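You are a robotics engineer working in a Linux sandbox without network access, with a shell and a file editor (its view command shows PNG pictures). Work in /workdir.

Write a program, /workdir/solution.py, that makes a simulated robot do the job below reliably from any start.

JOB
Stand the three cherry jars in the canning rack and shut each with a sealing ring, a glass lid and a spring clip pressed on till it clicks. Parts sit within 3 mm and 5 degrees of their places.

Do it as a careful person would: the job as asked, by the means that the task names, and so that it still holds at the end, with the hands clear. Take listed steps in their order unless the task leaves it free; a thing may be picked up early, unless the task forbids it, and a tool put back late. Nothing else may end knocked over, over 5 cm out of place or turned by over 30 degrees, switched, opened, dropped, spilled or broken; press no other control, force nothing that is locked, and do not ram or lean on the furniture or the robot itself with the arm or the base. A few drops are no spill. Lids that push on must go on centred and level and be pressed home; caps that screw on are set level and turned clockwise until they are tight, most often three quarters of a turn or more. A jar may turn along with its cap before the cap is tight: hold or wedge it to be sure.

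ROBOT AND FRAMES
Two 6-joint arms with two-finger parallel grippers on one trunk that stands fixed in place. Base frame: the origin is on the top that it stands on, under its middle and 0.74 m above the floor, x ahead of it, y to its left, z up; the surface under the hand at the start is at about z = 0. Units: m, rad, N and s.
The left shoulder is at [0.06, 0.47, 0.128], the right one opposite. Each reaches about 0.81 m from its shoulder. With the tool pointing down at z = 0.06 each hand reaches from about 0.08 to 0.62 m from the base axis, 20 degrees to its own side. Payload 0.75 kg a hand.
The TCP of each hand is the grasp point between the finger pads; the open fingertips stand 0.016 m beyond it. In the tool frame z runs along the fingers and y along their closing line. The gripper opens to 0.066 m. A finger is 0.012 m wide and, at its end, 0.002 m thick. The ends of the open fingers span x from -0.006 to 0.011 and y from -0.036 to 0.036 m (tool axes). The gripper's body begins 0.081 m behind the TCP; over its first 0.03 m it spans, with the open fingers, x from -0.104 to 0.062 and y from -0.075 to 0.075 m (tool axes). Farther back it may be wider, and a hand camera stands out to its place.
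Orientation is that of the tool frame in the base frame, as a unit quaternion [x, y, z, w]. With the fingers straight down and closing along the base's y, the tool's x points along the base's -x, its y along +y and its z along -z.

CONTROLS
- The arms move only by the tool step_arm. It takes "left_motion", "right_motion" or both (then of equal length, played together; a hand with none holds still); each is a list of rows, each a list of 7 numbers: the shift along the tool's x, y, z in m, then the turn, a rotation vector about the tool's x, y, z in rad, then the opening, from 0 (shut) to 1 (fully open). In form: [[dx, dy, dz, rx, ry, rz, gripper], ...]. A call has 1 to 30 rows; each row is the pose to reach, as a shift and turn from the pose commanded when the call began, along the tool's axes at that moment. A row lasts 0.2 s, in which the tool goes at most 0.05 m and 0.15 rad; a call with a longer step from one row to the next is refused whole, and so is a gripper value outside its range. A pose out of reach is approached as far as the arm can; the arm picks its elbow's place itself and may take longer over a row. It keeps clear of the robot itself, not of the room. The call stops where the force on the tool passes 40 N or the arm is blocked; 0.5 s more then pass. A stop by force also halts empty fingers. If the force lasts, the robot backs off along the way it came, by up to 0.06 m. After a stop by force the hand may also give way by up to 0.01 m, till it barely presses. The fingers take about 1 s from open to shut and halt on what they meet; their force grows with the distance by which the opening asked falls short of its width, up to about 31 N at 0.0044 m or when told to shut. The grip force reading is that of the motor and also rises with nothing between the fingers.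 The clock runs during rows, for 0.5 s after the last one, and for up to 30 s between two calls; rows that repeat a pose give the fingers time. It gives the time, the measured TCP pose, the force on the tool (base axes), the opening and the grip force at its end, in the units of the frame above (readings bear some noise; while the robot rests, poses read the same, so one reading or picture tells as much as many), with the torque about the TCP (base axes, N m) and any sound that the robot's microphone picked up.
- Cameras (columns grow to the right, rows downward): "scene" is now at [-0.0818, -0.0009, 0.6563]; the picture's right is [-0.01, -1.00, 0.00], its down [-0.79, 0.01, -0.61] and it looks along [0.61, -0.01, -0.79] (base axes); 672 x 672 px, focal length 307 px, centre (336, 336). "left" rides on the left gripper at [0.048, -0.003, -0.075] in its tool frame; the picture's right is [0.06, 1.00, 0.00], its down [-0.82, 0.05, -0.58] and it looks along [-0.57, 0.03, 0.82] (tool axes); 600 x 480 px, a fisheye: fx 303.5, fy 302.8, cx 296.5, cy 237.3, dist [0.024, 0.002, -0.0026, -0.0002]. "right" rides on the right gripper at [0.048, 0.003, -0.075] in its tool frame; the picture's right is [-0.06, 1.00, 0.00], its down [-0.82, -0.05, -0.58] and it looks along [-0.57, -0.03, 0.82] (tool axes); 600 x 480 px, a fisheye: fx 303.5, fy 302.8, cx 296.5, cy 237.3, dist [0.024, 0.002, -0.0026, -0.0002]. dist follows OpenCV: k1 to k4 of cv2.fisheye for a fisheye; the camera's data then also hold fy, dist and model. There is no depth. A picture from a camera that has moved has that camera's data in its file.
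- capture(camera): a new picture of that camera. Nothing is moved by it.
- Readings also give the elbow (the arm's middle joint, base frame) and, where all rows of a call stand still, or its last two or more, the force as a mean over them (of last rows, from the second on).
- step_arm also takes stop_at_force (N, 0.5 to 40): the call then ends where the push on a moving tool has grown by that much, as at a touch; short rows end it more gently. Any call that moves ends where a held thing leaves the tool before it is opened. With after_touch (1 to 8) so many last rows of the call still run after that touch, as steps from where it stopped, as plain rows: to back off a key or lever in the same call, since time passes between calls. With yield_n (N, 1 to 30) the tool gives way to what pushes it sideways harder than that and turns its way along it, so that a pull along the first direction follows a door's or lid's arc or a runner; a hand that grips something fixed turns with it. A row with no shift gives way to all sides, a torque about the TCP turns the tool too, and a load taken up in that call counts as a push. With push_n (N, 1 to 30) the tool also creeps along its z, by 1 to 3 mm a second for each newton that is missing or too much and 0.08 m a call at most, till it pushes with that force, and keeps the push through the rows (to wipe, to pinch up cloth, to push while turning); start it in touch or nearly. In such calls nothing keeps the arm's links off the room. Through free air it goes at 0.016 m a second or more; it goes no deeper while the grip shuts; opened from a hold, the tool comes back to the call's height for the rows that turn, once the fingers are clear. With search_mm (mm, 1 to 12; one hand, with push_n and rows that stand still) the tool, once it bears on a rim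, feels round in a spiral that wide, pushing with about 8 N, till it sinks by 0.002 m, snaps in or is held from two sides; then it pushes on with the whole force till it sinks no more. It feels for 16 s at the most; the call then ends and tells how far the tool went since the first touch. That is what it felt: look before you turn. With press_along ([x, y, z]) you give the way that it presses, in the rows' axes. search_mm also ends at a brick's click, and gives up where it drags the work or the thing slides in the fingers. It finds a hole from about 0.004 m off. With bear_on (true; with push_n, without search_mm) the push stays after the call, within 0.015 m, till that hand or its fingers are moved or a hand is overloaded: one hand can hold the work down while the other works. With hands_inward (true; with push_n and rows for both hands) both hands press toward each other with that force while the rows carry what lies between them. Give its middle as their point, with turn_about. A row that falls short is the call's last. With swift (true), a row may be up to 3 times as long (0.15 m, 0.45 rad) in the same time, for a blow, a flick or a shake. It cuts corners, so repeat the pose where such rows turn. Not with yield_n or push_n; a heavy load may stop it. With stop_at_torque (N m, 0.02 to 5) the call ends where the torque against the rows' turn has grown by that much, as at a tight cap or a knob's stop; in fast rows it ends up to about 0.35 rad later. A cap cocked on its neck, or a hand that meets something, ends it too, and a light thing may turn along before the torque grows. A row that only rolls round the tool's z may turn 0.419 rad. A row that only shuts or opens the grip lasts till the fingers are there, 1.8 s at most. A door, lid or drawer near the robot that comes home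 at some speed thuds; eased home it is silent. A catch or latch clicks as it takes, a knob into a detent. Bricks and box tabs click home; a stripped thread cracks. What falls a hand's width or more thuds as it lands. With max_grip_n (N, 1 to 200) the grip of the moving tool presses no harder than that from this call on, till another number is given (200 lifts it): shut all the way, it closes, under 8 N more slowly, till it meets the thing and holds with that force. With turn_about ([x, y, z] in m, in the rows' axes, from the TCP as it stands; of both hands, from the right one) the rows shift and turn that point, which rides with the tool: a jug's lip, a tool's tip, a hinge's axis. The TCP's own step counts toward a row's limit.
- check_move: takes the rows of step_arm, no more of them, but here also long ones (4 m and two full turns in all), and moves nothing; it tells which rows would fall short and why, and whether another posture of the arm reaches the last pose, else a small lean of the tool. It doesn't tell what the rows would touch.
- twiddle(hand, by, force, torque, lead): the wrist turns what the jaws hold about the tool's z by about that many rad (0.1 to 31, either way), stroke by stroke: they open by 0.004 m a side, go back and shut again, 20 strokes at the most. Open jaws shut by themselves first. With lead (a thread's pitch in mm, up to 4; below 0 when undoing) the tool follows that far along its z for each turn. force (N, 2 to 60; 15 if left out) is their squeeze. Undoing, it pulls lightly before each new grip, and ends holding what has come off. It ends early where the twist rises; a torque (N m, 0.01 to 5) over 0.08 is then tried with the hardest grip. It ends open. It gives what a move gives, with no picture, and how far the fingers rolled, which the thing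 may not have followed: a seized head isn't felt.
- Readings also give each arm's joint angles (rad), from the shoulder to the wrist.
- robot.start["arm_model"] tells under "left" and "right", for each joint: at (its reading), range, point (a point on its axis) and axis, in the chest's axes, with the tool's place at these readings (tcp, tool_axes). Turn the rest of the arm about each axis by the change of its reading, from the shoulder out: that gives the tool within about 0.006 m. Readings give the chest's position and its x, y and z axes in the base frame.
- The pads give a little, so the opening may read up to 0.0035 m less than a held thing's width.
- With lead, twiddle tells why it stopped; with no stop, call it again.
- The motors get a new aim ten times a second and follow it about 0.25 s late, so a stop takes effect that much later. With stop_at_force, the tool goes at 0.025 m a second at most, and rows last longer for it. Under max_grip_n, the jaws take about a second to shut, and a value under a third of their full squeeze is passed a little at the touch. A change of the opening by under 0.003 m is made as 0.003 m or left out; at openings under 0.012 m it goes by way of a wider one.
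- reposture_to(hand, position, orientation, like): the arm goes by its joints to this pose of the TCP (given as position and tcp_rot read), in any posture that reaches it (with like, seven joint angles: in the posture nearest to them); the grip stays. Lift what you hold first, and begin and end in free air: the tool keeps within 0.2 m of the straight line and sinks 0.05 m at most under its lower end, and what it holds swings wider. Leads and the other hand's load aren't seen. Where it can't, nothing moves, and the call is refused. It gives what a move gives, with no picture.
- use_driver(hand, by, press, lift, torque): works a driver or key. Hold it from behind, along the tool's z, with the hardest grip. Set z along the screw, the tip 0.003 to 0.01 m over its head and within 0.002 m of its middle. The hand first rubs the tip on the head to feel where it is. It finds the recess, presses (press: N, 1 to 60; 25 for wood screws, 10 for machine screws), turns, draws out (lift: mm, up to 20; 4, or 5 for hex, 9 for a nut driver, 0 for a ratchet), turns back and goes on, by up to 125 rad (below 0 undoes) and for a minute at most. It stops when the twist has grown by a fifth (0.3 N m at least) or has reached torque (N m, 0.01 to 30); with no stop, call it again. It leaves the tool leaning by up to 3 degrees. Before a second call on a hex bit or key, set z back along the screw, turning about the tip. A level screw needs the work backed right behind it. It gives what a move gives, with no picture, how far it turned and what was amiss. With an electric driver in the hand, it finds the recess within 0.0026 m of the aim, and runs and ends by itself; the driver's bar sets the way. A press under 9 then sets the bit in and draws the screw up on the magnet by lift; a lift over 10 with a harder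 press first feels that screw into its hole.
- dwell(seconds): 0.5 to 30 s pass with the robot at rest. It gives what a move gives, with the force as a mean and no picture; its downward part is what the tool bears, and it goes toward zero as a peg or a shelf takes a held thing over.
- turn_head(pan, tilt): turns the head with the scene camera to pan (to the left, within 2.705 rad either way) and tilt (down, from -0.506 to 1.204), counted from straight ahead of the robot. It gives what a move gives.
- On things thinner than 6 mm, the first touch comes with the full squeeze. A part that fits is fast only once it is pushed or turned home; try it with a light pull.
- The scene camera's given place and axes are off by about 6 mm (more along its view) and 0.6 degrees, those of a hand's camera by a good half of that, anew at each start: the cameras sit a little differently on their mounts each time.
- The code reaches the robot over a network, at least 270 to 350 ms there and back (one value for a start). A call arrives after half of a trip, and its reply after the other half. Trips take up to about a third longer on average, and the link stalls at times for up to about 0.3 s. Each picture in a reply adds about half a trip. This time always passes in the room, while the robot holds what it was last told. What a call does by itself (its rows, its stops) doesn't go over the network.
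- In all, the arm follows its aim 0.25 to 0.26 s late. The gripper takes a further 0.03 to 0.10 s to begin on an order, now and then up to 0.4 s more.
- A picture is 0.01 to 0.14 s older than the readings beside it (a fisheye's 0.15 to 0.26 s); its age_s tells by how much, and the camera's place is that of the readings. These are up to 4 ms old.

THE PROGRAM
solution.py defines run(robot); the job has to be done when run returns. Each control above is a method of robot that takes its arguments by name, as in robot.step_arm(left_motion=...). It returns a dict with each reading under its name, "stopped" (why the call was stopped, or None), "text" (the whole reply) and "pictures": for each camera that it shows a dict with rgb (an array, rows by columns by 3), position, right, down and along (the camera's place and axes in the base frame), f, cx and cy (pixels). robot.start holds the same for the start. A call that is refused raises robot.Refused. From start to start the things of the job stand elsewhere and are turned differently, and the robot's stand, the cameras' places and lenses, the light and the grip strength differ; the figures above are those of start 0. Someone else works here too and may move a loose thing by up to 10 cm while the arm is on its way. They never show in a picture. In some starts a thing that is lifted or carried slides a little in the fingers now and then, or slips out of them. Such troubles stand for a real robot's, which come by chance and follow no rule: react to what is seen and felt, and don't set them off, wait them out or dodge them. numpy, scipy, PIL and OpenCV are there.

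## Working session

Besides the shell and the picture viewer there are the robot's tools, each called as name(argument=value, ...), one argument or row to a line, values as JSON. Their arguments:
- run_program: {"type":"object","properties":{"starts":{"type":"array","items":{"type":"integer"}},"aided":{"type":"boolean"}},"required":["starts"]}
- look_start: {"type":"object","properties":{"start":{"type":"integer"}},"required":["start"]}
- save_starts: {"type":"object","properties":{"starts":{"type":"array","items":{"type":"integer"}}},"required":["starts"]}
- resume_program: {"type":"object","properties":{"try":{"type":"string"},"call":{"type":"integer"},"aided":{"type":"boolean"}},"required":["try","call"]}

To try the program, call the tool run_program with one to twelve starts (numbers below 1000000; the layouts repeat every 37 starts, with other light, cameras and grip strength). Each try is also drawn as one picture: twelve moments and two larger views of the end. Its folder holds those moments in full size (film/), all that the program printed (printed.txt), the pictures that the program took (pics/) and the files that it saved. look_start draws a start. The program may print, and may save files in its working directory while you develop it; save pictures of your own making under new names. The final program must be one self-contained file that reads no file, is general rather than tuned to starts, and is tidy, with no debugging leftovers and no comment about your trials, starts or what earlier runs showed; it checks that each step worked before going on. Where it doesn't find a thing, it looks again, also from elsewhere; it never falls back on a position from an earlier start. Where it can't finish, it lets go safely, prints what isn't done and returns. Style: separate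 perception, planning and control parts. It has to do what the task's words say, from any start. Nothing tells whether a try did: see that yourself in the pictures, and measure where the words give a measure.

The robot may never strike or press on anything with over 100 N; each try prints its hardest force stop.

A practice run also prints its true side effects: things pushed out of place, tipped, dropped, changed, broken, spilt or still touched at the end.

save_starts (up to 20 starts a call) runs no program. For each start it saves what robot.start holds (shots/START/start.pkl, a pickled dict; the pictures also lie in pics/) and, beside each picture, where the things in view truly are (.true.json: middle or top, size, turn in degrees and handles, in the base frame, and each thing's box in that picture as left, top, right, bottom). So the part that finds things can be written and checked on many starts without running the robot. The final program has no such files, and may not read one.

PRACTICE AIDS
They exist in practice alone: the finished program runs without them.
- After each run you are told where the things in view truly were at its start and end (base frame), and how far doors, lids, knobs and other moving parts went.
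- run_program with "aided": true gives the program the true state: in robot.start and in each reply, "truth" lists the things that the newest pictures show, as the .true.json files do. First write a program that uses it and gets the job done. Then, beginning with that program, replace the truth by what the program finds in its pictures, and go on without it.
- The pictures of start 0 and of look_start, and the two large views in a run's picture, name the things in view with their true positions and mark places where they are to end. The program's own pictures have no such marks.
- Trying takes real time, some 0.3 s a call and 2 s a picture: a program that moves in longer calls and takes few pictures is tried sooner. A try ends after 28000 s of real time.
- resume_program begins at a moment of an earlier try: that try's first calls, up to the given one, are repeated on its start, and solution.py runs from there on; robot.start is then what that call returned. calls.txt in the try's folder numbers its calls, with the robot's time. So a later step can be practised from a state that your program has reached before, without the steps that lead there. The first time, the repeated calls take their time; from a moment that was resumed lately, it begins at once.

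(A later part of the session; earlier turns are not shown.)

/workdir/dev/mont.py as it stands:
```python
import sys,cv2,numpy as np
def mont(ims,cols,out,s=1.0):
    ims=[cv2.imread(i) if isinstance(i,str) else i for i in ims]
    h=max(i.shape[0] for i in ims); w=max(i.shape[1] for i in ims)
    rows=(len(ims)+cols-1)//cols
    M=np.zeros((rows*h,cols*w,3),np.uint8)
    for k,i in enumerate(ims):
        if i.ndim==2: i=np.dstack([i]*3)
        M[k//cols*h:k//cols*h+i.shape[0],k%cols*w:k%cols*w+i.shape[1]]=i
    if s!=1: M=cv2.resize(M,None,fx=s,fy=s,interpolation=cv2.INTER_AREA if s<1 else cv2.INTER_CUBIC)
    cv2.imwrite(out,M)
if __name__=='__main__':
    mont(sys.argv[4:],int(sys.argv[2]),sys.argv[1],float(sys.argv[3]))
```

```bash
cd /workdir && cat dev/src/55_handling*
```

```text
HULLS = {"jar": drum_points(JAR_RADIUS, 0.0, JAR_HEIGHT),
         "ring": np.r_[drum_points(RING_OUTER, 0.0, RING_HEIGHT), [TAB_END * X]],
         "lid": np.r_[drum_points(LID_RADIUS, LID_PLUG, LID_HEIGHT), 0.017 * spokes(12)],
         "clip": np.r_[CLIP_LINE - CLIP_HALF * Y, CLIP_LINE + CLIP_HALF * Y]}
SYMMETRY = {"jar": 24, "ring": 1, "lid": 24, "clip": 2}


def about_z(count):
    return np.array([flat_pose(0, 0, 0, angle) for angle in np.arange(count) * 2 * np.pi / count])


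def thing_shapes(thing):
    frame = thing.frame
    if thing.kind == "jar":
        return [Drum(frame, JAR_RADIUS, 0.0, JAR_FLANGE), Drum(frame, 0.0224, 0.0, JAR_HEIGHT)]
    if thing.kind == "lid":
        return [Drum(frame, LID_RADIUS, 0.0, LID_HEIGHT)]
    if thing.kind == "ring":
        return [Drum(frame, RING_OUTER, 0.0, RING_HEIGHT),
                Box(frame @ pose((0.033, 0.0, 0.0015)), (0.005, TAB_HALF, 0.0015))]
    return [Box(frame @ pose((x, 0.0, z)), (width, CLIP_HALF, height)) for x, z, width, height in (
        (0.0, 0.007, 0.012, 0.007), (0.0, 0.0, 0.03, 0.002), (0.031, -0.013, 0.003, 0.014), (-0.031, -0.013, 0.003, 0.014))]


def furniture_shapes(name, frame):
    if name == "rack":
        return ([Drum(frame, RACK_RADIUS, 0.0, PLATE_TOP)]
                + [Drum(frame @ pose(cup), CUP_RADIUS, 0.0, CUP_TOP - PLATE_TOP) for cup in CUPS]
                + [Box(frame @ flat_pose(*HANDLE_OUT * heading(angle), angle), (0.005, HANDLE_HALF, HANDLE_TOP))
                   for angle in HANDLES])
    if name == "ring board":
        return [Box(frame, (*RING_BOARD, BOARD_TOP))] + [
            Drum(frame @ pose(peg), radius, 0.0, top) for peg in PEGS for radius, top in ((0.028, 0.019), (0.021, 0.022))]
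    if name == "clip board":
        return [Box(frame, (*CLIP_BOARD, BOARD_TOP))] + [
            Box(frame @ pose(k * BLOCK_PITCH * X), (*BLOCK_HALF, BLOCK_TOP)) for k in (-1, 0, 1)]
    if name == "pot":
        return [Drum(frame, POT_RADIUS, 0.0, POT_HEIGHT), Box(frame @ pose(0.135 * Z), (0.05, POT_HANDLES, 0.025))]
    slope, length = np.arctan2(LEAFLET_HEIGHT, LEAFLET_DEPTH), np.hypot(LEAFLET_HEIGHT, LEAFLET_DEPTH)
    return [Box(frame @ pose(rotation=turn(1, -slope)) @ pose((length / 2, 0.0, -0.05)), (length / 2, LEAFLET_HALF, 0.055))]


class World:
    """What is known of the table: furniture, loose things, and the parts that stand in the rack."""

    def __init__(self):
        self.furniture = {}
        self.loose = []
        self.stacks = [{} for _ in CUPS]

    @property
    def rack(self):
        return self.furniture["rack"]

    def part(self, kind, cup):
        return Thing(kind, self.rack @ self.stacks[cup][kind])

    def seat(self, kind, cup):
        """Where a part belongs: over the foot of the jar that stands in that cup."""
        foot = CUPS[cup].copy()
        if kind != "jar":
            foot[:2] = apply(self.stacks[cup]["jar"], JAR_FLANGE * Z)[:2]
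        return self.rack @ pose(foot + SEATS[kind] * Z)

    def on_rack(self, point):
        return norm((point - self.rack[:3, 3])[:2]) < RACK_RADIUS + 0.03

    def cup_under(self, thing):
        """The cup whose jar a thing lies on, or None."""
        return next((cup for cup, stack in enumerate(self.stacks)
                     if "jar" in stack and norm(thing.position - self.seat("ring", cup)[:3, 3]) < 0.025), None)

    def shapes(self, without=None):
        things = self.loose + [self.part(kind, cup) for cup, stack in enumerate(self.stacks) for kind in stack]
        return ([shape for item in self.furniture.items() for shape in furniture_shapes(*item)]
                + [shape for thing in things if thing is not without for shape in thing_shapes(thing)])


@dataclass(eq=False)
class Grasp:
    """A way to hold a thing, given in the thing's frame.

    The open hand is centred at entry from its place; opening is set before, width is read while holding.
    """
    tool: np.ndarray
    entry: np.ndarray
    opening: float
    width: float
    force: float
    cost: float = 0.0
    seats: bool = False  # whether the thing can be put on its seat this way


LEANS = rad([0, 12, -12, 22, -22, 31, -31, 39, -39, 46])
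# The surroundings of a round thing that stands on its edge, with its x upwards and its axis along -y.
ON_EDGE = pose(rotation=np.array([-Y, -Z, X]).T)


def head_on(tool, depth, *fingers):
    """A grasp for a thing that has fallen, which is entered along the fingers."""
    return Grasp(tool, -depth * tool[:3, 2], *fingers, cost=0.6)


def jar_grasps():
    """Across its body."""
    fingers = FULL_OPENING, 0.054, 200
    return ([Grasp(pinch_pose(0.055 * Z, 0.0, lean), 0.035 * Z, *fingers, seats=True) for lean in LEANS]
            + [head_on(pinch_pose(0.048 * Z, 0.0, lean) @ pose(0.006 * Z), 0.054, *fingers)
               for lean in rad([42, -42, 50, -50, 70, -70, 90, -90, 115, -115])])


def lid_grasps():
    """Across its rim, from above or, if it has fallen, from any side; or by its faces if it stands on edge."""
    fingers = FULL_OPENING, 0.0547, 18
    return ([Grasp(pinch_pose(0.011 * Z, 0.0, lean), 0.014 * Z, *fingers, seats=True) for lean in LEANS]
            + [head_on(pinch_pose(0.014 * Z, 0.0, lean) @ pose(0.003 * Z), 0.034, *fingers)
               for lean in rad(np.outer((1, -1), (40, 65, 90, 115, 124, 132, 140, 160, 180)).ravel())]
            + [head_on(ON_EDGE @ pinch_pose((0.0, -0.0135, 0.019), roll, 0.0), 0.016, 0.036, 0.011, 18)
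               for roll in (0.0, np.pi)])


def tab_grasp(lean, depth):
    """By a ring's tab, the fingers' lowest corner that deep under the ring and their edge clear of it."""
    if lean >= 0:
        corner = RING_OUTER + (RING_HEIGHT + depth) * np.tan(lean + rad(14))
        tip = (corner + 0.006 * np.cos(lean), 0.0, 0.006 * np.sin(lean) - depth)
    else:
        tip = (RING_OUTER + 0.001 + 0.006 * np.cos(lean), 0.0, -depth)
    return Grasp(pinch_pose(tip, 0.0, lean), 0.011 * Z, 0.022, 0.0092, 18, 0.3 * abs(lean) + 0.5 * (depth < 0), True)


def ring_grasps():
    """By its tab; to shift it, also by its wall, or by its faces if it stands on edge."""
    grasps = [tab_grasp(lean, 0.0015) for lean in LEANS] + [tab_grasp(lean, -0.0005) for lean in LEANS if lean >= 0]
    for spin, roll in itertools.product(about_z(8)[1:], (0.0, np.pi)):
        wall = spin @ pinch_pose((0.0258, 0.0, 0.0003), roll + np.pi / 2, 0.0)
        faces = spin @ ON_EDGE @ pinch_pose((0.0, -0.0015, 0.02), roll, 0.0)
        grasps += [head_on(wall, 0.011, 0.016, 0.005, 18), head_on(faces, 0.014, 0.016, 0.003, 18)]
    return grasps


def clip_grasps():
    """Across its width when it stands; by its hump to stand it up; by a leg to shift it."""
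    across = 0.03, 0.0135, 18
    grasps = [Grasp(pinch_pose((0.0, 0.0, 0.004 + 0.004 * abs(lean)), 0.0, lean), 0.016 * Z, *across, 0.3 * abs(lean), True)
              for lean in LEANS[:7]]
    for roll, lean, cost in ((1, 45, 0.0), (1, 50, 0.05), (1, 41, 0.05), (1, 58, 0.3), (-1, 50, 0.1), (-1, 57, 0.3)):
        tool = pinch_pose((0.0, -0.001, 0.009), roll * rad(90), -roll * rad(lean))
        grasps.append(Grasp(tool, 0.016 * Y, 0.036, 0.022, 10, cost))
    lying = pose(rotation=turn(0, -np.pi / 2))
    for x, roll in itertools.product((-0.0294, 0.0294), (1, -1)):
        for lean, along, skew in [(0, 0.011, 0), (17, 0.011, 0), (-15, 0.0135, 0), (30, 0.01, 0), (40, 0.009, 0),
                                  (17, 0.011, 14), (17, 0.011, -14), (-20, 0.018, 14), (-20, 0.018, -14)]:
            tool = lying @ pinch_pose((x, along, -0.002), roll * rad(90) + rad(skew), -roll * rad(lean))
            wide = lean > 20 or skew != 0
            grasps.append(Grasp(tool, 0.016 * Y, 0.017 if wide else 0.013, 0.0045 if wide else 0.003, 200,
                                rad(0.4 * abs(lean) + 3 * abs(skew))))
        for lean in (52, 70, 90):
            grasps.append(head_on(lying @ pinch_pose((x, 0.012, 0.0), roll * rad(90), -roll * rad(lean)), 0.02, 0.018, 0.0045, 200))
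        for lean in (60, 90, 120, 150, 180):
            tool = pinch_pose((x, 0.0, -0.013), np.pi * (roll < 0), -roll * np.sign(x) * rad(lean))
            grasps.append(head_on(tool @ pose(0.004 * Z), 0.024, *across))
    return grasps


@dataclass
class Rest:
    """How a thing can lie on the table: the turns worth trying, and the tilts from which it falls into it."""
    frame: np.ndarray
    yaws: np.ndarray
    tilts: tuple = ()


GRASPS = {"jar": jar_grasps(), "ring": ring_grasps(), "lid": lid_grasps(), "clip": clip_grasps()}
# From the first of its rests a thing can be taken to its seat, and from the second to the first.
RESTS = {"jar": [Rest(pose(), about_z(1), (8,)),
                 Rest(pose((-JAR_HEIGHT / 2, 0.0, JAR_RADIUS), turn(1, np.pi / 2)), about_z(12))],
         "ring": [Rest(pose(), about_z(12), (20, 35, 50))],
         "lid": [Rest(pose(), about_z(1), (20, 40, 55, 65, 72, 78)),
                 Rest(pose(LID_HEIGHT * Z, turn(0, np.pi)), about_z(1))],
         "clip": [Rest(pose(CLIP_STAND * Z), about_z(16)[:8]),
                  Rest(pose((0.0, -0.006, CLIP_HALF), turn(0, np.pi / 2)), about_z(18), (20, 35, 50))]}
# How far above its place a thing is clear of it.
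HEADROOM = {"jar": 0.035, "ring": 0.025, "lid": 0.025, "clip": 0.036}
APPROACH = 0.014  # how far above its entry the hand arrives
STAGING_COST = 0.7


@dataclass
class Move:
    """Picking a thing up and putting it down with one arm."""
    cost: float = np.inf
    side: str = None
    grasp: Grasp = None
    source: np.ndarray = None
    goal: np.ndarray = None
    final: bool = False


class Handling:
    """Chooses arm and grasp, and a spot to set a thing down on where one move will not do."""

    def __init__(self, models, obstacles, kind):
        self.models, self.obstacles, self.kind = models, obstacles, kind
        self.planners = {(side, opening): Planner(model, obstacles, opening) for side, model in models.items()
                         for opening in {grasp.opening for grasp in GRASPS[kind]}}
        self.ways = list(itertools.product(models, GRASPS[kind]))
        self.spins = about_z(SYMMETRY[kind])

    def picks(self, thing, ways=None):
        """For each way (side, grasp) of picking a thing up: its cost, and the thing's pose as the grasp takes it."""
        frames, found = thing.frame @ self.spins, {}
        for side, grasp in self.ways if ways is None else ways:
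            tools, entries = frames @ grasp.tool, frames[:, :3, :3] @ grasp.entry
            costs = np.where(unit(entries)[:, 2] > 0.5, 0.3 * (1 - unit(entries)[:, 2]), np.inf)
            for axes in thing.failed:
                costs += np.maximum(0, 0.6 - norm(to_rotvec(axes.T @ tools[:, :3, :3]), axis=1))
            cost, k = self.planners[side, grasp.opening].landing(tools, entries + APPROACH * Z, costs)
            if k is not None:
                found[side, grasp] = (cost + grasp.cost / 2, frames[k])
        return found

    def landings(self, ways, frames, costs=0.0):
        """For each way that can bring the thing down at one of these poses: the least cost, and that pose."""
        found = {}
        for side, grasp in ways:
            cost, k = self.planners[side, grasp.opening].landing(frames @ grasp.tool, HEADROOM[self.kind] * Z, costs)
            if k is not None:
                found[side, grasp] = (cost + grasp.cost / 2, frames[k])
        return found

    def seatings(self, goals, costs=0.0):
        return self.landings([way for way in self.ways if way[1].seats], goals, costs)

    def spots(self, count):
        """Free places on the table, roomy ones and those between the arms first."""
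        points = Plan((0.1, -0.36), (0.47, 0.45), 0.02).points(0.0).reshape(-1, 3)
        room = np.min([shape.distance(points) for shape in self.obstacles], 0)
        merit = np.minimum(room, 0.09) - 0.12 * np.abs(points[:, 1])
        chosen = []
        for point in points[np.argsort(-merit)][room[np.argsort(-merit)] > 0.046]:
            if len(chosen) < count and all(norm(point - other) > 0.055 for other in chosen):
                chosen.append(point)
        return chosen

    def stages(self, rest):
        """Poses in which the thing can be set down on the way."""
        spots = self.spots(14 if self.kind == "clip" else 6)
        return np.array([pose(spot) @ yaw @ rest.frame for spot in spots for yaw in rest.yaws]).reshape(-1, 4, 4)

    def releases(self, stages, costs, tilts):
        """Poses for letting go so that the thing comes to lie at a stage, with their costs."""
        frames, extras = [stages], [costs]
        for k, tilt in itertools.product(np.argsort(costs)[:6], rad(tilts)):
            tipped = np.array([pose(rotation=from_rotvec(tilt * way) @ stages[k, :3, :3]) for way in spokes(12)])
            tipped[:, :3, 3] = stages[k, :3, 3]
            tipped[:, 2, 3] = -(tipped[:, 2, :3] @ HULLS[self.kind].T).min(1)
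            frames.append(tipped)
            extras.append(np.full(len(tipped), costs[k] + 1 + 2 * tilt))
        frames = np.concatenate(frames)[:, None] @ self.spins
        return frames.reshape(-1, 4, 4), np.repeat(np.concatenate(extras), len(self.spins))

    def plan(self, thing, seatings):
        """The first move of the cheapest way of bringing a thing to its seat."""
        picks, landings = self.picks(thing), seatings
        best = cheapest(picks, seatings)
        best.final = True
        for rest in RESTS[self.kind]:
            if least(picks) + STAGING_COST + least(landings) >= best.cost:
                break
            stages = self.stages(rest)
            costs = np.array([cheapest(self.picks(Thing(self.kind, stage), landings), landings).cost for stage in stages])
            costs += STAGING_COST + norm(stages[:, :2, 3] - thing.position[:2], axis=1)
            ways = picks if rest is RESTS[self.kind][-1] else self.ways
            landings = self.landings(ways, *self.releases(stages, costs, () if at_rest(thing) else rest.tilts))
            best = min(best, cheapest(picks, landings), key=lambda move: move.cost)
        return best


def least(options):
    return min((cost for cost, _ in options.values()), default=np.inf)


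def cheapest(picks, landings):
    moves = [Move(picks[way][0] + landings[way][0], *way, picks[way][1], landings[way][1])
             for way in picks if way in landings]
    return min(moves, key=lambda move: move.cost, default=Move())


def tab_clash(tab, span):
    """A price for the angle between a ring's tab and a clip's span, which keeps the legs off the tab."""
    apart = np.abs(wrap(tab - span, np.pi))
    return np.where(apart < rad(40), np.inf, 0.1 * (np.pi / 2 - apart))


def plan_seatings(models, world, fixtures, kind, cup, without=None):
    """How the arms can bring a part of this kind down on its seat."""
    goals, costs = world.seat(kind, cup) @ about_z(24), 0.0
    yaws = bearing(goals[:, :3, 0].T)
    if kind == "clip":
        costs = tab_clash(bearing(world.part("ring", cup).frame[:, 0]), yaws)
    if kind == "ring":
        lids = [Drum(world.seat("lid", k), LID_RADIUS, 0.0, LID_HEIGHT) for k, stack in enumerate(world.stacks) if stack]
        later = Handling(models, world.shapes(without) + fixtures + lids, "clip")
        ways = [way for way in later.ways if way[1].seats]
        clips = [min((cost + 0.3 * (side == "right") for (side, _), (cost, _) in later.landings(ways, goal[None]).items()),
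                     default=9.0) for goal in world.seat("clip", cup) @ about_z(24)]
        costs = np.min(tab_clash(yaws[:, None], yaws) + clips, 1) - min(clips)
    return Handling(models, world.shapes(without) + fixtures, kind).seatings(goals, costs)


def centred(hold, grasp):
    """A thing's pose in the tool frame once the closing fingers have drawn it to their middle."""
    nominal = inv(grasp.tool)
    return shifted(nominal, (apply(hold, apply(grasp.tool, TIP)) - TIP) * (1, 0, 1))


def plan_press(models, obstacles, clip):
    """The arm and its tool pose for pressing on the middle of a clip's hump with shut fingers."""
    top = apply(clip.frame, 0.014 * Z)
    tools = np.array([pinch_pose(top + 0.006 * np.sin(abs(lean)) * Z + 0.005 * np.sign(lean) * heading(azimuth), azimuth, lean)
                      for lean in rad([0, 12, -12, 22, -22, 31, -31]) for azimuth in np.arange(24) * np.pi / 12])
    options = [(*Planner(model, obstacles, 0.0).landing(pose(0.006 * Z) @ tools, 0.03 * Z), side) for side, model in models.items()]
    _, k, side = min(options, key=lambda option: option[0])
    if k is None:
        raise Trouble("no hand can press on the clip")
    return side, tools[k]
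```

```bash
cd /workdir && cat dev/src/60_control* && cat dev/h2.py && cat dev/lib2.py && cat dev/lidsit.py && cat dev/mk2.sh && ls; ls runs* 2>/dev/null | tail -5
```

```text
# =====================================================================================
# Control
# =====================================================================================

class Link:
    """Calls to the robot; both arms learn from every reply, and all sounds are kept."""

    def __init__(self, robot):
        self.robot, self.start = robot, robot.start
        self.heard = []
        self.arms = {side: Arm(self, side) for side in SIDES}

    def call(self, control, **arguments):
        try:
            reply = getattr(self.robot, control)(**arguments)
        except self.robot.Refused as refusal:
            raise Trouble(f"{control} was refused: {refusal}") from None
        self.heard += [reply["heard"]] if reply.get("heard") else []
        for arm in self.arms.values():
            if arm.side + "_position" in reply:
                arm.read(reply)
        return reply

    def picture(self, camera):
        return self.call("capture", camera=camera)["pictures"][camera]

    def take_over(self):
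        """Give both arms known aims; they have none at the start, nor after a stop of either."""
        for arm in self.arms.values():
            arm.take_over()


class Arm:
    """Drives one arm, allowing for the sag and the friction of its soft joints."""

    STIFFNESS = np.array([140.0, 270.0, 240.0, 56.0, 108.0, 10.4])
    SAG = np.array([0.0, 0.0026, 0.002, 0.015, 0.012, 0.0])
    FRICTION = np.array([0.002, 0.006, 0.005, 0.0035, 0.0035, 0.0035])
    LOAD_FRICTION = np.array([0.0, 0.0011, 0.0004, 0.0, 0.002, 0.0])
    LEAST_MOVE = np.array([0.003, 0.002, 0.002, 0.001, 0.001, 0.002])
    ROW_SHIFT, ROW_TURN, MOST_ROWS = 0.048, 0.145, 30

    def __init__(self, link, side):
        self.link, self.side = link, side
        self.model = ArmModel(link.start, side)
        self.nominal = self.model.nominal
        self.opening = FULL_OPENING
        self.load, self.payload = None, 0.0
        self.aim, self.aim_known = None, False
        self.read(link.start)

    @property
    def tool(self):
        return self.model.tool(self.q)

    @property
    def holding(self):
        return abs(self.width - self.load.width) < min(0.004, 0.6 * self.load.width)

    def take(self, load):
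        self.load, self.payload = load, JAR_MASS if load and load.thing.kind == "jar" else 0.0

    def read(self, reply):
        """Take the joint angles that best agree with all the readings."""
        nominal, side = self.nominal, self.side
        coarse = np.array(reply[side + "_joint angles"])[nominal.JOINTS] * nominal.sign
        axes = Rotation.from_quat(reply[side + "_tcp_rot"]).as_matrix()

        def misfit(q):
            elbow, _, tool = nominal.chain(q)
            twist = tool[:3, :3].T @ axes
            return np.r_[(tool[:3, 3] - reply[side + "_position"]) / 1e-4,
                         (twist - twist.T)[[2, 0, 1], [1, 2, 0]] / 1.4e-3,
                         (elbow - reply[side + "_elbow"]) / 3e-4, (q - coarse) / 6e-4]

        value, slope = slopes(misfit, coarse, np.full(6, 1e-5))
        self.q = coarse - np.linalg.lstsq(slope, value, rcond=None)[0]
        self.width = reply[side + "_gripper_width"]

    def _balanced(self, q):
        """The joint command that just bears the weight of arm and payload at q."""
        own = self.nominal.gravity(q)
        return q - self.SAG * own - (self.nominal.gravity(q, self.payload) - own) / self.STIFFNESS

    def _friction(self, q):
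        return self.FRICTION + self.LOAD_FRICTION * np.abs(self.nominal.gravity(q, self.payload))

    def _commands(self, path):
        """Joint commands that lead through a path, each joint pulled on by its friction."""
        going, last, commands = np.zeros(6), self.q, []
        idle = np.abs(np.subtract(path, self.q)).max(0) < self.LEAST_MOVE
        for q in path:
            going, last = np.clip(going + (q - last) / self.LEAST_MOVE, -1, 1), q
            commands.append(np.where(idle, self._balanced(self.q), self._balanced(q) + going * self._friction(q)))
        return np.array(commands)

    def take_over(self):
        """Give the arm a known aim where it stands."""
        command = self._balanced(self.q)
        self.aim = self.nominal.forward(command)
        try:
            self.link.call("reposture_to", hand=self.side, position=self.aim[:3, 3].tolist(),
                           orientation=Rotation.from_matrix(self.aim[:3, :3]).as_quat().tolist(),
                           like=np.insert(command * self.nominal.sign, 2, 0.0).tolist())
            self.aim_known = True
        except Trouble:
            self.aim_known = False

    def _send(self, aims, **options):
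        """Play aims of the tool as rows, with rows between them where they lie far apart."""
        rows, last = [], self.aim
        for aim in aims:
            count = int(max(norm(aim[:3, 3] - last[:3, 3]) / self.ROW_SHIFT,
                            norm(to_rotvec(inv(last) @ aim)) / self.ROW_TURN)) + 1
            rows += [blend(last, aim, (k + 1) / count) for k in range(count)]
            last = aim
        for first in range(0, len(rows), self.MOST_ROWS):
            chunk = rows[first:first + self.MOST_ROWS]
            steps = inv(self.aim) @ np.array(chunk)
            motion = np.c_[steps[:, :3, 3], to_rotvec(steps), np.full(len(chunk), self.opening / FULL_OPENING)]
            reply = self.link.call("step_arm", **{self.side + "_motion": motion.tolist()}, **options)
            self.aim = chunk[-1]
            why = reply["stopped"] or next((reply[key] for key in reply if "out of reach" in key), None)
            if why:
                self.link.take_over()
                raise Trouble(f"the {self.side} arm was stopped: {why}")

    def play(self, path, bias=0.0):
        """Go through joint angles, one set a row."""
        self._send(self.nominal.forward(self._commands(path) + bias))

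    def timed(self, corners, pace):
        """Rows along a path in joint space that start and end gently; pace is in metres a row."""
        dense = np.concatenate([corners[:1]] + [
            np.linspace(a, b, int(np.abs(b - a).max() / 0.04) + 2)[1:] for a, b in zip(corners, corners[1:])])
        tools = self.nominal.forward(dense)
        lengths = np.maximum(norm(np.diff(tools[:, :3, 3], axis=0), axis=1),
                             norm(to_rotvec(inv(tools[:-1]) @ tools[1:]), axis=1) / 3.2)
        along = np.r_[0, np.cumsum(lengths + 1e-9)]
        count = max(2, int(np.ceil(along[-1] / pace)) + 1)
        speeds = np.minimum(1, np.minimum(np.arange(count) + 0.7, count - np.arange(count) - 0.3) / 1.7)
        marks = along[-1] * np.cumsum(speeds) / speeds.sum()
        return np.transpose([np.interp(marks, along, joint) for joint in dense.T])

    def travel(self, corners, pace=0.04):
        """Follow a path through free air."""
        if not self.aim_known:
            self.take_over()
        self.play(self.timed(np.asarray(corners), pace))
        if norm(self.tool[:3, 3] - self.model.tool(corners[-1])[:3, 3]) > 0.02:
            self.take_over()
            raise Trouble(f"the {self.side} arm fell short of its goal")

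    def straight(self, start, goal, pace):
        """Joint angles, one set a row, along a straight line between two tool poses."""
        length = max(norm(goal[:3, 3] - start[:3, 3]), norm(to_rotvec(inv(start) @ goal)) / 3.2)
        count = max(1, int(np.ceil(length / pace - 1e-6)))
        path = self.model.joints(np.array([blend(start, goal, (k + 1) / count) for k in range(count)]))
        if not np.all((path > self.nominal.low) & (path < self.nominal.high)):
            raise Trouble(f"a pose is out of the {self.side} arm's reach")
        return list(path)

    def shift(self, step, pace=0.006):
        """Move the tool along a straight line without turning it."""
        path = self.straight(self.tool, shifted(self.tool, step), pace)
        self.play(path + path[-1:] * 2)

    def miss(self, goal, point):
        """How far a point of the hand is from where it would be with the tool at goal."""
        return apply(self.tool, point) - apply(goal, point)

    def _turns(self, point, step, first):
        """Turns of the joints from first on that move a point of the hand by step and turn the hand least.

        A step of two numbers leaves the point's height free.
        """
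        levers = self.nominal.levers(self.q, apply(self.nominal.forward(self.q), point))[first:, :len(step)]
        slope = np.r_[levers.T, 0.03 * self.nominal.axes(self.q)[1][first:].T]
        return np.r_[np.zeros(first), np.linalg.lstsq(slope, np.r_[step, 0, 0, 0], rcond=None)[0]]

    def settle(self, goal, point, within=0.001):
        """Come down on to a pose in free air, again and again till a point of the hand is there."""
        q, above, bias = self.model.joints(goal), shifted(goal, 0.012 * Z), np.zeros(6)
        for _ in range(3):
            self.play(self.straight(self.tool, above, 0.012) + self.straight(above, goal, 0.004) + [q] * 2, bias)
            if norm(self.miss(goal, point) * (1, 1, 0.6)) < 0.003 and norm(to_rotvec(inv(goal) @ self.tool)) < 0.025:
                break
            bias += 0.7 * np.clip(q - self.q, -0.02, 0.02) * (0, 1, 1, 0, 1, 0)
        return self.trim(goal, point, within)

    def trim(self, goal, point, within):
        """Take out a small level miss with the wrist alone, which backs off to come in at an even pace."""
        rising = self.nominal.levers(self.q, apply(self.nominal.forward(self.q), point))[:, 2]
        back = np.where(rising > 0, 1, -1) * (0, 0, 0, 1, 1, 0)
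        bias, upper = -back * self._friction(self.q), self._balanced(self.q)[:3]
        for attempt in range(8):
            miss = self.miss(goal, point)
            if norm(miss[:2]) < within * (1 + attempt / 12):
                break
            q = self.q + self._turns(point, -miss[:2], 3)
            command = np.r_[upper, self._balanced(q)[3:]]
            self._send(self.nominal.forward(command + [0.016 * back, 0.006 * back, bias, bias]))
            bias = bias + (q - self.q) * np.abs(back) * max(0.3, 0.7 / (attempt + 1))
        return self.miss(goal, point)

    def lower(self, goal, point, within=0.001, up=Z):
        """Bring a point of the hand down to where it is with the tool at goal; returns the height left.

        The last millimetres are left to elbow and wrist, as the shoulder moves in jerks.
        """
        left = self.miss(goal, point) @ up
        for _ in range(3):
            if left < within:
                break
            if left > 0.006:
                self.shift(-self.miss(goal, point), 0.004)
            else:
                self.play(self.q + np.outer((0.35, 0.7, 1, 1, 1), self._turns(point, -self.miss(goal, point), 2)))
            before, left = left, self.miss(goal, point) @ up
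            if left > before - 0.0005:
                break
        return left

    def rest(self):
        """Aim at where the arm stands, so that no joint is left straining against its friction."""
        self._send([self.nominal.forward(self._balanced(self.q))] * 2)

    def grip(self, width, force=200):
        """Set the opening and wait for the fingers."""
        self.opening = float(np.clip(width, 0.0, FULL_OPENING))
        self._send([self.aim] * 3, max_grip_n=force)

    def press(self, force):
        """Push down with the fingertips on what they touch."""
        levers = self.nominal.levers(self.q, apply(self.nominal.forward(self.q), TIP))
        self._send([self.nominal.forward(self._balanced(self.q) - force * levers[:, 2] / self.STIFFNESS)] * 4)

    def look(self):
        """A picture of the hand's camera with the arm at rest."""
        self.rest()
        view = View(self.link.picture(self.side), self.model.camera(self.q))
        view.tool = self.tool
        self.hide(view, (-1, 1))
        view.clear[view.clear.shape[0] * 5 // 6:] = 0.0
        return view

    def hide(self, view, signs):
        """Leave out of a view what the fingers on these sides of the tool cover."""
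        fingers = np.r_[finger_points(self.width), [(-0.06, y, -0.06) for y in (-0.08, 0.08)]]
        for sign in signs:
            view.hide(apply(self.tool, fingers[fingers[:, 1] * sign >= 0]))
# ---- dev harness 2
import pickle, time, traceback, sys, functools
np.set_printoptions(precision=1,suppress=True,linewidth=200)
deg=np.degrees
KIND={'open cherry jar':'jar','sealing ring':'ring','glass lid':'lid','spring clip':'clip'}
CENTRE={'clip':-.0065*Z,'lid':.0095*Z,'jar':.0425*Z,'ring':.0045*X+.0015*Z}
class Spy:
    def __init__(s,robot):
        s._r=robot; s.start=robot.start; s.Refused=robot.Refused; s.log=[]; s.truth=robot.start.get('truth') or []; s.n=0; s.clock=0; s.rack=None; s.last={}
    def __getattr__(s,k):
        if k.startswith('__'): raise AttributeError(k)
        def call(**kw):
            d=getattr(s._r,k)(**kw); s.n+=1; s.clock=d.get('clock',s.clock)
            if k=='capture':
                s.truth=d.get('truth') or []
                for t in s.truth:
                    if t['name']=='canning rack': s.rack=t
            else:
                s.log.append((s.n,k,kw,{a:b for a,b in d.items() if a not in('truth','pictures','text')}))
                if d.get('heard') or d.get('stopped'): T('!!',k,d.get('heard'),d.get('stopped'))
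            return d
        return call
TR=open('trace.txt','w');VIEWS=[];EVENTS=[];JOB=None
def T(*a): print('%4d %4.0fs'%(SPY.n,SPY.clock),*a,file=TR,flush=True)
def mm(v): return (np.asarray(v)*1e3).round(1)
def gauge():
    if SPY.rack is None or 'rack' not in JOB.world.furniture: return 0*X
    return (JOB.world.rack[:3,3]-SPY.rack['centre'])*[1,1,0]
def versus(thing,truth=None):
    c=apply(thing.frame,CENTRE[thing.kind]);C=[t for t in (truth or SPY.truth) if KIND.get(t['name'])==thing.kind]
    s='at %s tilt %.0f'%(mm(c).round(),deg(np.arccos(min(1,np.abs(thing.frame[2,:3]).max()))))
    if not C: return s
    t=min(C,key=lambda t:norm(c-t['centre']));return s+' err %s T(tilt %d z %s)'%(mm(c-t['centre']-gauge()),t['tilt'],mm(t['foot_top_z']))
def wrap_method(cls,name,after=None,before=None):
    f=getattr(cls,name)
    @functools.wraps(f)
    def g(*a,**k):
        if before: before(*a,**k)
        r=f(*a,**k)
        if after: after(r,*a,**k)
        return r
    setattr(cls,name,g)
def stack(): return [f.name for f in traceback.extract_stack() if f.name not in('g','<lambda>','stack','keep_view','look','look_at','<listcomp>')][-3:]
def keep_view(v,side,arm=None):
    v.n=SPY.n;loads={a.side:(a.load.thing.kind,a.tool@a.load.hold,a.tool) for a in JOB.cell.arms.values() if a.load}
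    VIEWS.append(dict(n=SPY.n,side=side,tag=stack(),truth=SPY.truth,view={k:x for k,x in vars(v).items() if k not in('rgb','clear','fields')},
        q=arm and arm.q,width=arm and arm.width,loads=loads,rack=JOB.world.furniture.get('rack'),loose=[(t.kind,t.frame) for t in JOB.world.loose],stacks=[dict(s) for s in JOB.world.stacks]))
wrap_method(Arm,'look',lambda v,arm:keep_view(v,arm.side,arm))
wrap_method(Workcell,'overview',lambda v,c:keep_view(v,'scene'))
def after_look(v,cell,arm,target):
    VIEWS[-1].update(target=target,seen_rack=v.rack)
    if norm((target-cell.world.rack[:3,3])[:2])<RACK_RADIUS+.03:
        T('   rack',arm.side[0],stack()[-1],'none' if v.rack is None else '%s yaw %.1f'%(mm(v.rack[:3,3]),deg(bearing(v.rack[:,0]))))
wrap_method(Workcell,'look',after_look)
wrap_method(Calibration,'add',lambda r,c,side,*a:T('cal',side,'%.2f'%r) if r>.5 or len(c.sightings)%7==0 else 0)
def after_explore(r,s):
    allt={}
    for v in VIEWS:
        for t in v['truth']: allt[t['name'],tuple(t['centre'])]=t
    T('gauge',mm(gauge()),{k:mm(f[:2,3]).round() for k,f in s.world.furniture.items()})
    for th in s.world.loose: T('  found',th.kind,'%.2f'%th.score,versus(th,list(allt.values())))
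wrap_method(Scout,'explore',after_explore)
wrap_method(Scout,'inspect',lambda r,s,th,side:T('inspect',th.kind,side[0],r and len(r),'%.2f'%th.score,versus(th)))
wrap_method(Scout,'search',before=lambda s,kind,near=None:T('SEARCH',kind,near is not None and mm(near)))
wrap_method(Scout,'find_rack',before=lambda s,arm:T('FIND RACK'))
def lean(F,g): return deg(angle_between((F@g.tool)[:3,2],-Z))
wrap_method(Job,'advance',before=lambda j,k,c:T('=====',k,'cup',c))
wrap_method(Job,'pick',lambda r,j,arm,th,m,v:T('picked w %.1f'%(arm.width*1e3),'hold',mm(arm.load.hold[:3,3]-inv(m.grasp.tool)[:3,3])),
    before=lambda j,arm,th,m,v:T('move',m.side,'g%d'%GRASPS[th.kind].index(m.grasp),'final' if m.final else 'stage %s'%mm(m.goal[:2,3]),'cost %.2f lean %.0f/%.0f'%(m.cost,lean(m.source,m.grasp),lean(m.goal,m.grasp))))
wrap_method(Arm,'trim',lambda r,a,*x:T('   trim',mm(r)))
wrap_method(Arm,'lower',lambda r,a,goal,point,*x,**k:T('   lower',mm(a.miss(goal,point))))
_pu=place_under_ring
def place_under_ring(j,v):
    r=_pu(j,v);T('   jar under %.2f'%r.score,mm(r.position-j.position));return r
wrap_method(Arm,'grip',lambda r,a,w,*x:T('   shut w %.1f'%(a.width*1e3)) if w==0 else 0)
wrap_method(Arm,'press',lambda r,a,f:T('   press',f,'tip',mm(apply(a.tool,TIP)),SPY.log[-1][3][a.side+'_wrist_force']))
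_ph=place_held
def place_held(th,views,tool):
    view=views[0];r=_ph(th,views,tool);d=inv(tool)@r.frame@inv(th.frame)@tool
    T('   held %.2f'%r.score,'shift',mm(apply(d,TIP)-TIP),'rot',deg(to_rotvec(d)).round(1),versus(r,[v for v in VIEWS if v['n']==view.n][0]['truth']));return r
def after_seat(r,j,arm,th,cup):
    off=inv(j.world.seat(th.kind,cup))@th.frame
    T('SEATED' if r else 'NOT SEATED',th.kind,'%.2f'%rating(look_of(th),th.frame,[LASTV[-1]]),'off',mm(off[:3,3]),versus(th))
LASTV=[];wrap_method(Arm,'look',lambda v,arm:LASTV.__setitem__(slice(None),[v]))
wrap_method(Scout,'sits',after_seat)
wrap_method(Job,'press',lambda r,j,cup:T('CLICK' if cup in j.clicked else 'NO CLICK'))
wrap_method(Job,'__init__',lambda r,j,robot:globals().__setitem__('JOB',j))
def on_trouble(self,*a): Exception.__init__(self,*a);T('TROUBLE',*a,stack()[:2])
Trouble.__init__=on_trouble
class _P(pickle.Pickler):
    def reducer_override(s,o):
        if isinstance(o,type) and globals().get(o.__name__) is o and o.__module__==__name__: return (eval,('__import__("sys")._cls["%s"]'%o.__name__,))
        if isinstance(o,Spy): return (dict,())
        return NotImplemented
sys._cls=globals()
def checkpoint(name):
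    with open(f'ck_{name}.pkl','wb') as f: _P(f).dump((SPY.n,JOB))
wrap_method(Job,'advance',before=lambda j,k,c:checkpoint('%s%d_%d'%(k,c,SPY.n)))
_run=run
def run(robot):
    global SPY
    SPY=Spy(robot); t=time.time()
    try: (globals().get('experiment') or _run)(SPY)
    except Exception: traceback.print_exc(file=sys.stdout);traceback.print_exc(file=TR)
    finally:
        pickle.dump(dict(log=SPY.log,views=VIEWS),open('log.pkl','wb'))
        T('calls',SPY.n,'pics',len(VIEWS),'real',round(time.time()-t),'cpu',round(time.process_time()))
def resume(robot,run,n):
    import glob
    global JOB
    d='/workdir/runs/'+run;f=max((f for f in glob.glob(d+'/ck_*') if int(f.split('_')[-1][:-4])<=n),key=lambda f:int(f.split('_')[-1][:-4]))
    JOB=J=pickle.load(open(f,'rb'))[1];J.cell.link.robot=robot;robot.n=n
    log=pickle.load(open(d+'/log.pkl','rb'))['log']
    for a in J.cell.arms.values():
        s=a.side
        for m,k,kw,rep in log:
            if m>n: break
            if k=='reposture_to' and kw['hand']==s: a.aim=pose(kw['position'],Rotation.from_quat(kw['orientation']).as_matrix())
            if k=='step_arm' and s+'_motion' in kw: r=kw[s+'_motion'][-1];a.aim=a.aim@small_pose(np.array(r[:6]));a.opening=r[6]*FULL_OPENING
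        a.read(robot.start)
    J.cell.parked=set()
    return J
def truth_near(kind,p): return min((t for t in SPY.truth if KIND.get(t['name'])==kind),key=lambda t:norm(p-np.array(t['centre'])),default=None)

def carried(path,p,start,goal):
    if p.bare<len(p.points):
        tools=p.model.tool(path);low=(tools[:,2,:3]@p.points[p.bare:].T).min(1)+tools[:,2,3]
        T('   carry len %.0f'%(norm(np.diff(tools[:,:3,3],axis=0),axis=1).sum()*1e3),'z',mm(low[np.linspace(0,len(low)-1,7).astype(int)]).round().astype(int))
wrap_method(Planner,'route',carried)
import sys,pickle,glob,json
sys.path.insert(0,'/workdir/dev')
exec(''.join(open(f).read() for f in sorted(glob.glob('/workdir/dev/src/*.py'))))
from mont import mont
np.set_printoptions(precision=1,suppress=True,linewidth=200)
deg=np.degrees;sys._cls=globals()
KIND={'open cherry jar':'jar','sealing ring':'ring','glass lid':'lid','spring clip':'clip'}
CENTRE={'clip':-.0065*Z,'lid':.0095*Z,'jar':.0425*Z,'ring':.0045*X+.0015*Z}
def mm(v): return (np.asarray(v)*1e3).round(1)
def folder(run): return sorted(glob.glob(f'/workdir/runs/{run}*'))[0] if not run.startswith('/') else run
class Run:
    def __init__(s,run):
        s.dir=folder(run);d=pickle.load(open(s.dir+'/log.pkl','rb'));s.log={e[0]:e for e in d['log']};s.views={v['n']:v for v in d['views']};s.files=dict(zip(s.views,sorted([f for f in glob.glob(s.dir+'/pics/*.png') if '/000_' not in f],key=lambda f:int(f.split('/')[-1].split('_')[0]))[-len(s.views):]))
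    def job(s,k=-1): return pickle.load(open(sorted(glob.glob(s.dir+'/ck_*'),key=lambda f:int(f.split('_')[-1][:-4]))[k],'rb'))[1]
    def view(s,n):
        v=s.views[n];w=View.__new__(View);vars(w).update(v['view']);w.rgb=cv2.imread(s.files[n])[...,::-1].astype(np.float32)
        w.fields={};w.clear=np.ones(w.rgb.shape[:2],np.float32);w.rack=v.get('seen_rack');w.n=n
        if w.tool is not None: hide_hand(w,v['width'])
        return w
def hide_hand(view,width):
    fingers = np.r_[finger_points(width), [(-0.06, y, -0.06) for y in (-0.08, 0.08)]]
    for side in (-1, 1): view.hide(apply(view.tool, fingers[fingers[:, 1] * side >= 0]))
    view.clear[view.clear.shape[0] * 5 // 6:] = 0.0
def bgr(v): return np.ascontiguousarray(np.clip(v.rgb,0,255).astype(np.uint8)[...,::-1])
def crop(v,p,half=100,s=2,draw=None,gain=1,label=None):
    c=v.project(np.array(p)); M=np.array([[s,0,-s*(c[0]-half)],[0,s,-s*(c[1]-half)]])
    im=cv2.warpAffine(np.clip(bgr(v)*float(gain),0,255).astype(np.uint8),M,(int(2*half*s),int(2*half*s)),flags=cv2.INTER_CUBIC)
    for pts,col in (draw or []):
        px=v.project(pts).reshape(-1,2)@M[:,:2].T+M[:,2]
        for x in px:
            if np.all(np.abs(x)<5000): cv2.circle(im,tuple(np.rint(x*8).astype(int).tolist()),6,col,-1,cv2.LINE_AA,3)
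    if label: cv2.putText(im,label,(2,12),0,.45,(0,255,255))
    return im
def marks(th,w,col=(255,0,255)): return (shown_marks(look_of(th),th.frame,w)[0],col)
def calls(R,a,b,side):
    arm=R.job().cell.arms[side];arm.heard=[];last=None
    for n in range(a,b+1):
        if n not in R.log: continue
        _,k,kw,rep=R.log[n];arm.read(rep);rows=kw.get(side+'_motion')
        print(n,k[:4],rows and len(rows),'tip',mm(apply(arm.tool,TIP)),'dq',mm(arm.q-last) if last is not None else arm.q.round(2).tolist(),'F',rep[side+'_wrist_force'],'w',mm(arm.width),rows and mm(rows[-1][:3]));last=arm.q
def truth_thing(R,n,kind,near,yaw=0.):
    v=R.views[n];C=[t for t in v['truth'] if KIND.get(t['name'])==kind];t=min(C,key=lambda t:norm(near-np.array(t['centre'])))
    rk=[t for w in R.views.values() for t in w['truth'] if t['name']=='canning rack' and w['n']<=n][-1]
    g=((v.get('seen_rack') if v.get('seen_rack') is not None else v['rack'])[:3,3]-rk['centre'])*[1,1,0]
    Rm=turn(2,yaw);return Thing(kind,pose(np.array(t['centre'])+g-Rm@CENTRE[kind],Rm)),t
exec(open('/workdir/dev/lib2.py').read())
import dataclasses
SETS=[]
for d in sorted(glob.glob('/workdir/runs/03[124]_start*')):
    R=Run(d);cur=None
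    for n,v in R.views.items():
        if 'sits' in v['tag'] and any(k=='lid' and f[2,3]>.07 for k,f in v['loose']) and not any('clip' in s for s in v['stacks']):
            if cur is None or n-cur[-1][0]>5: cur=[];SETS.append((d.split('/')[-1],cur))
            cur.append((n,v,R.view(n)))
def evaluate(look,verbose=False):
    out=[]
    for name,S in SETS:
        v=S[-1][1];views=[w for _,_,w in S];align_views(views,v['rack'])
        F=[f for k,f in v['loose'] if k=='lid' and f[2,3]>.07][0];cup=min(range(3),key=lambda c:norm(apply(v['rack'],CUPS[c])[:2]-F[:2,3]))
        if 'ring' not in v['stacks'][cup]: continue
        W=World();W.furniture['rack']=v['rack'];W.stacks=v['stacks'];ring=W.part('ring',cup);seat=W.seat('lid',cup)
        V=[without_ring(w,ring) for w in views];th=Thing('lid',seat)
        r=best_fit(th,look,V,np.array([.002,.002,.004,.15,.15,0]),pose(apply(seat,.015*Z)),9);off=inv(seat)@r.frame
        t=truth_thing(Run.__new__(Run),0,0,0) if 0 else min((t for t in v['truth'] if t['name']=='glass lid'),key=lambda t:norm(F[:3,3]-t['centre']))
        out.append((r.score,norm(apply(off,.015*Z)[:2])*1e3,(apply(off,.015*Z)[2]-.015)*1e3,deg(angle_between(off[:3,2],Z)),veiled(ring,views),t['tilt']))
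        if verbose: print(name,S[0][0],len(S),np.round(out[-1],2))
    o=np.array(out);np.set_printoptions(precision=2);print(len(o),'min',o.min(0),'mean',o.mean(0),'max',o.max(0))
if __name__=='__main__':
    evaluate(LOOKS['lid'])
    evaluate(dataclasses.replace(LOOKS['lid'],marks=np.r_[circle(0.0277, 0.0175), circle(0.022, 0.0185)]))
    evaluate(dataclasses.replace(LOOKS['lid'],marks=np.r_[circle(0.0277, 0.0175,count=72)]))
#!/bin/sh
cd /workdir && cat dev/src/*.py dev/h2.py $1 > solution.py && python3 -m py_compile solution.py
__pycache__
dev
pics
runs
shots
solution.py
start0
v
033_start44
034_start38
034_start39
034_start44
034_start46
```

```bash
cd /workdir; cat dev/mont.py; cat dev/tr.sh; cat dev/slips.py; ls runs | tr '\n' ' '
```

```text
import sys,cv2,numpy as np
def mont(ims,cols,out,s=1.0):
    ims=[cv2.imread(i) if isinstance(i,str) else i for i in ims]
    h=max(i.shape[0] for i in ims); w=max(i.shape[1] for i in ims)
    rows=(len(ims)+cols-1)//cols
    M=np.zeros((rows*h,cols*w,3),np.uint8)
    for k,i in enumerate(ims):
        if i.ndim==2: i=np.dstack([i]*3)
        M[k//cols*h:k//cols*h+i.shape[0],k%cols*w:k%cols*w+i.shape[1]]=i
    if s!=1: M=cv2.resize(M,None,fx=s,fy=s,interpolation=cv2.INTER_AREA if s<1 else cv2.INTER_CUBIC)
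    cv2.imwrite(out,M)
if __name__=='__main__':
    mont(sys.argv[4:],int(sys.argv[2]),sys.argv[1],float(sys.argv[3]))
#!/bin/sh
# condensed trace
grep -v -E "^ *[0-9]+ +[0-9]+s +(rack [lr] after_look \[|trim|lower|shut|cal |jar under)" $1/trace.txt | cut -c1-150
from lib2 import *
import os
for d in sorted(sum((glob.glob('/workdir/runs/%s*'%a) for a in sys.argv[1:]),[])):
    if not glob.glob(d+'/ck_*'): continue
    R=Run(d);cell=R.job().cell;keys=sorted(R.log)
    for i,n in enumerate(keys):
        _,k,kw,rep=R.log[n]
        if 'held thing left' in (rep.get('stopped') or ''):
            side='left' if 'left hand' in rep['stopped'] else 'right';arm=cell.arms[side];arm.heard=[]
            j=i
            while 'max_grip_n' not in R.log[keys[j]][2]: j-=1
            g=R.log[keys[j]];arm.read(g[3]);p0=apply(arm.tool,TIP)
            arm.read(rep);p1=apply(arm.tool,TIP)
            print(os.path.basename(d),n,'calls since grip',n-keys[j],'t %.1f'%(rep['clock']-g[3]['clock']),'F',g[2]['max_grip_n'],g[3][side+'_grasp_force'],'w',[round(R.log[keys[m]][3][side+'_gripper_width']*1e3,1) for m in range(j,i+1)],rep['stopped'][8:17],'/',len(kw[side+'_motion']),mm(p0).round(),mm(p1).round(),rep.get('heard'))
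002_start1 004_start0 005_start4 006_start0 007_start0 008_start0 009_start0 010_start0 011_start0 012_start0 013_start0 014_start0 015_start0 016_start0 017_start0 018_start0 019_start0 020_start0 021_start0 022_start0 023_start0 024_start1 025_start11 025_start18 025_start23 025_start24 025_start25 025_start28 025_start3 025_start33 025_start36 025_start5 025_start7 025_start8 026_start20 026_start9 027_start0 028_start0 029_start0 030_start0 031_start0 031_start10 031_start15 031_start5 032_start38 032_start39 032_start40 032_start41 032_start43 032_start44 032_start45 032_start46 032_start48 032_start49 032_start5 032_start50 033_start44 034_start38 034_start39 034_start44 034_start46 
```

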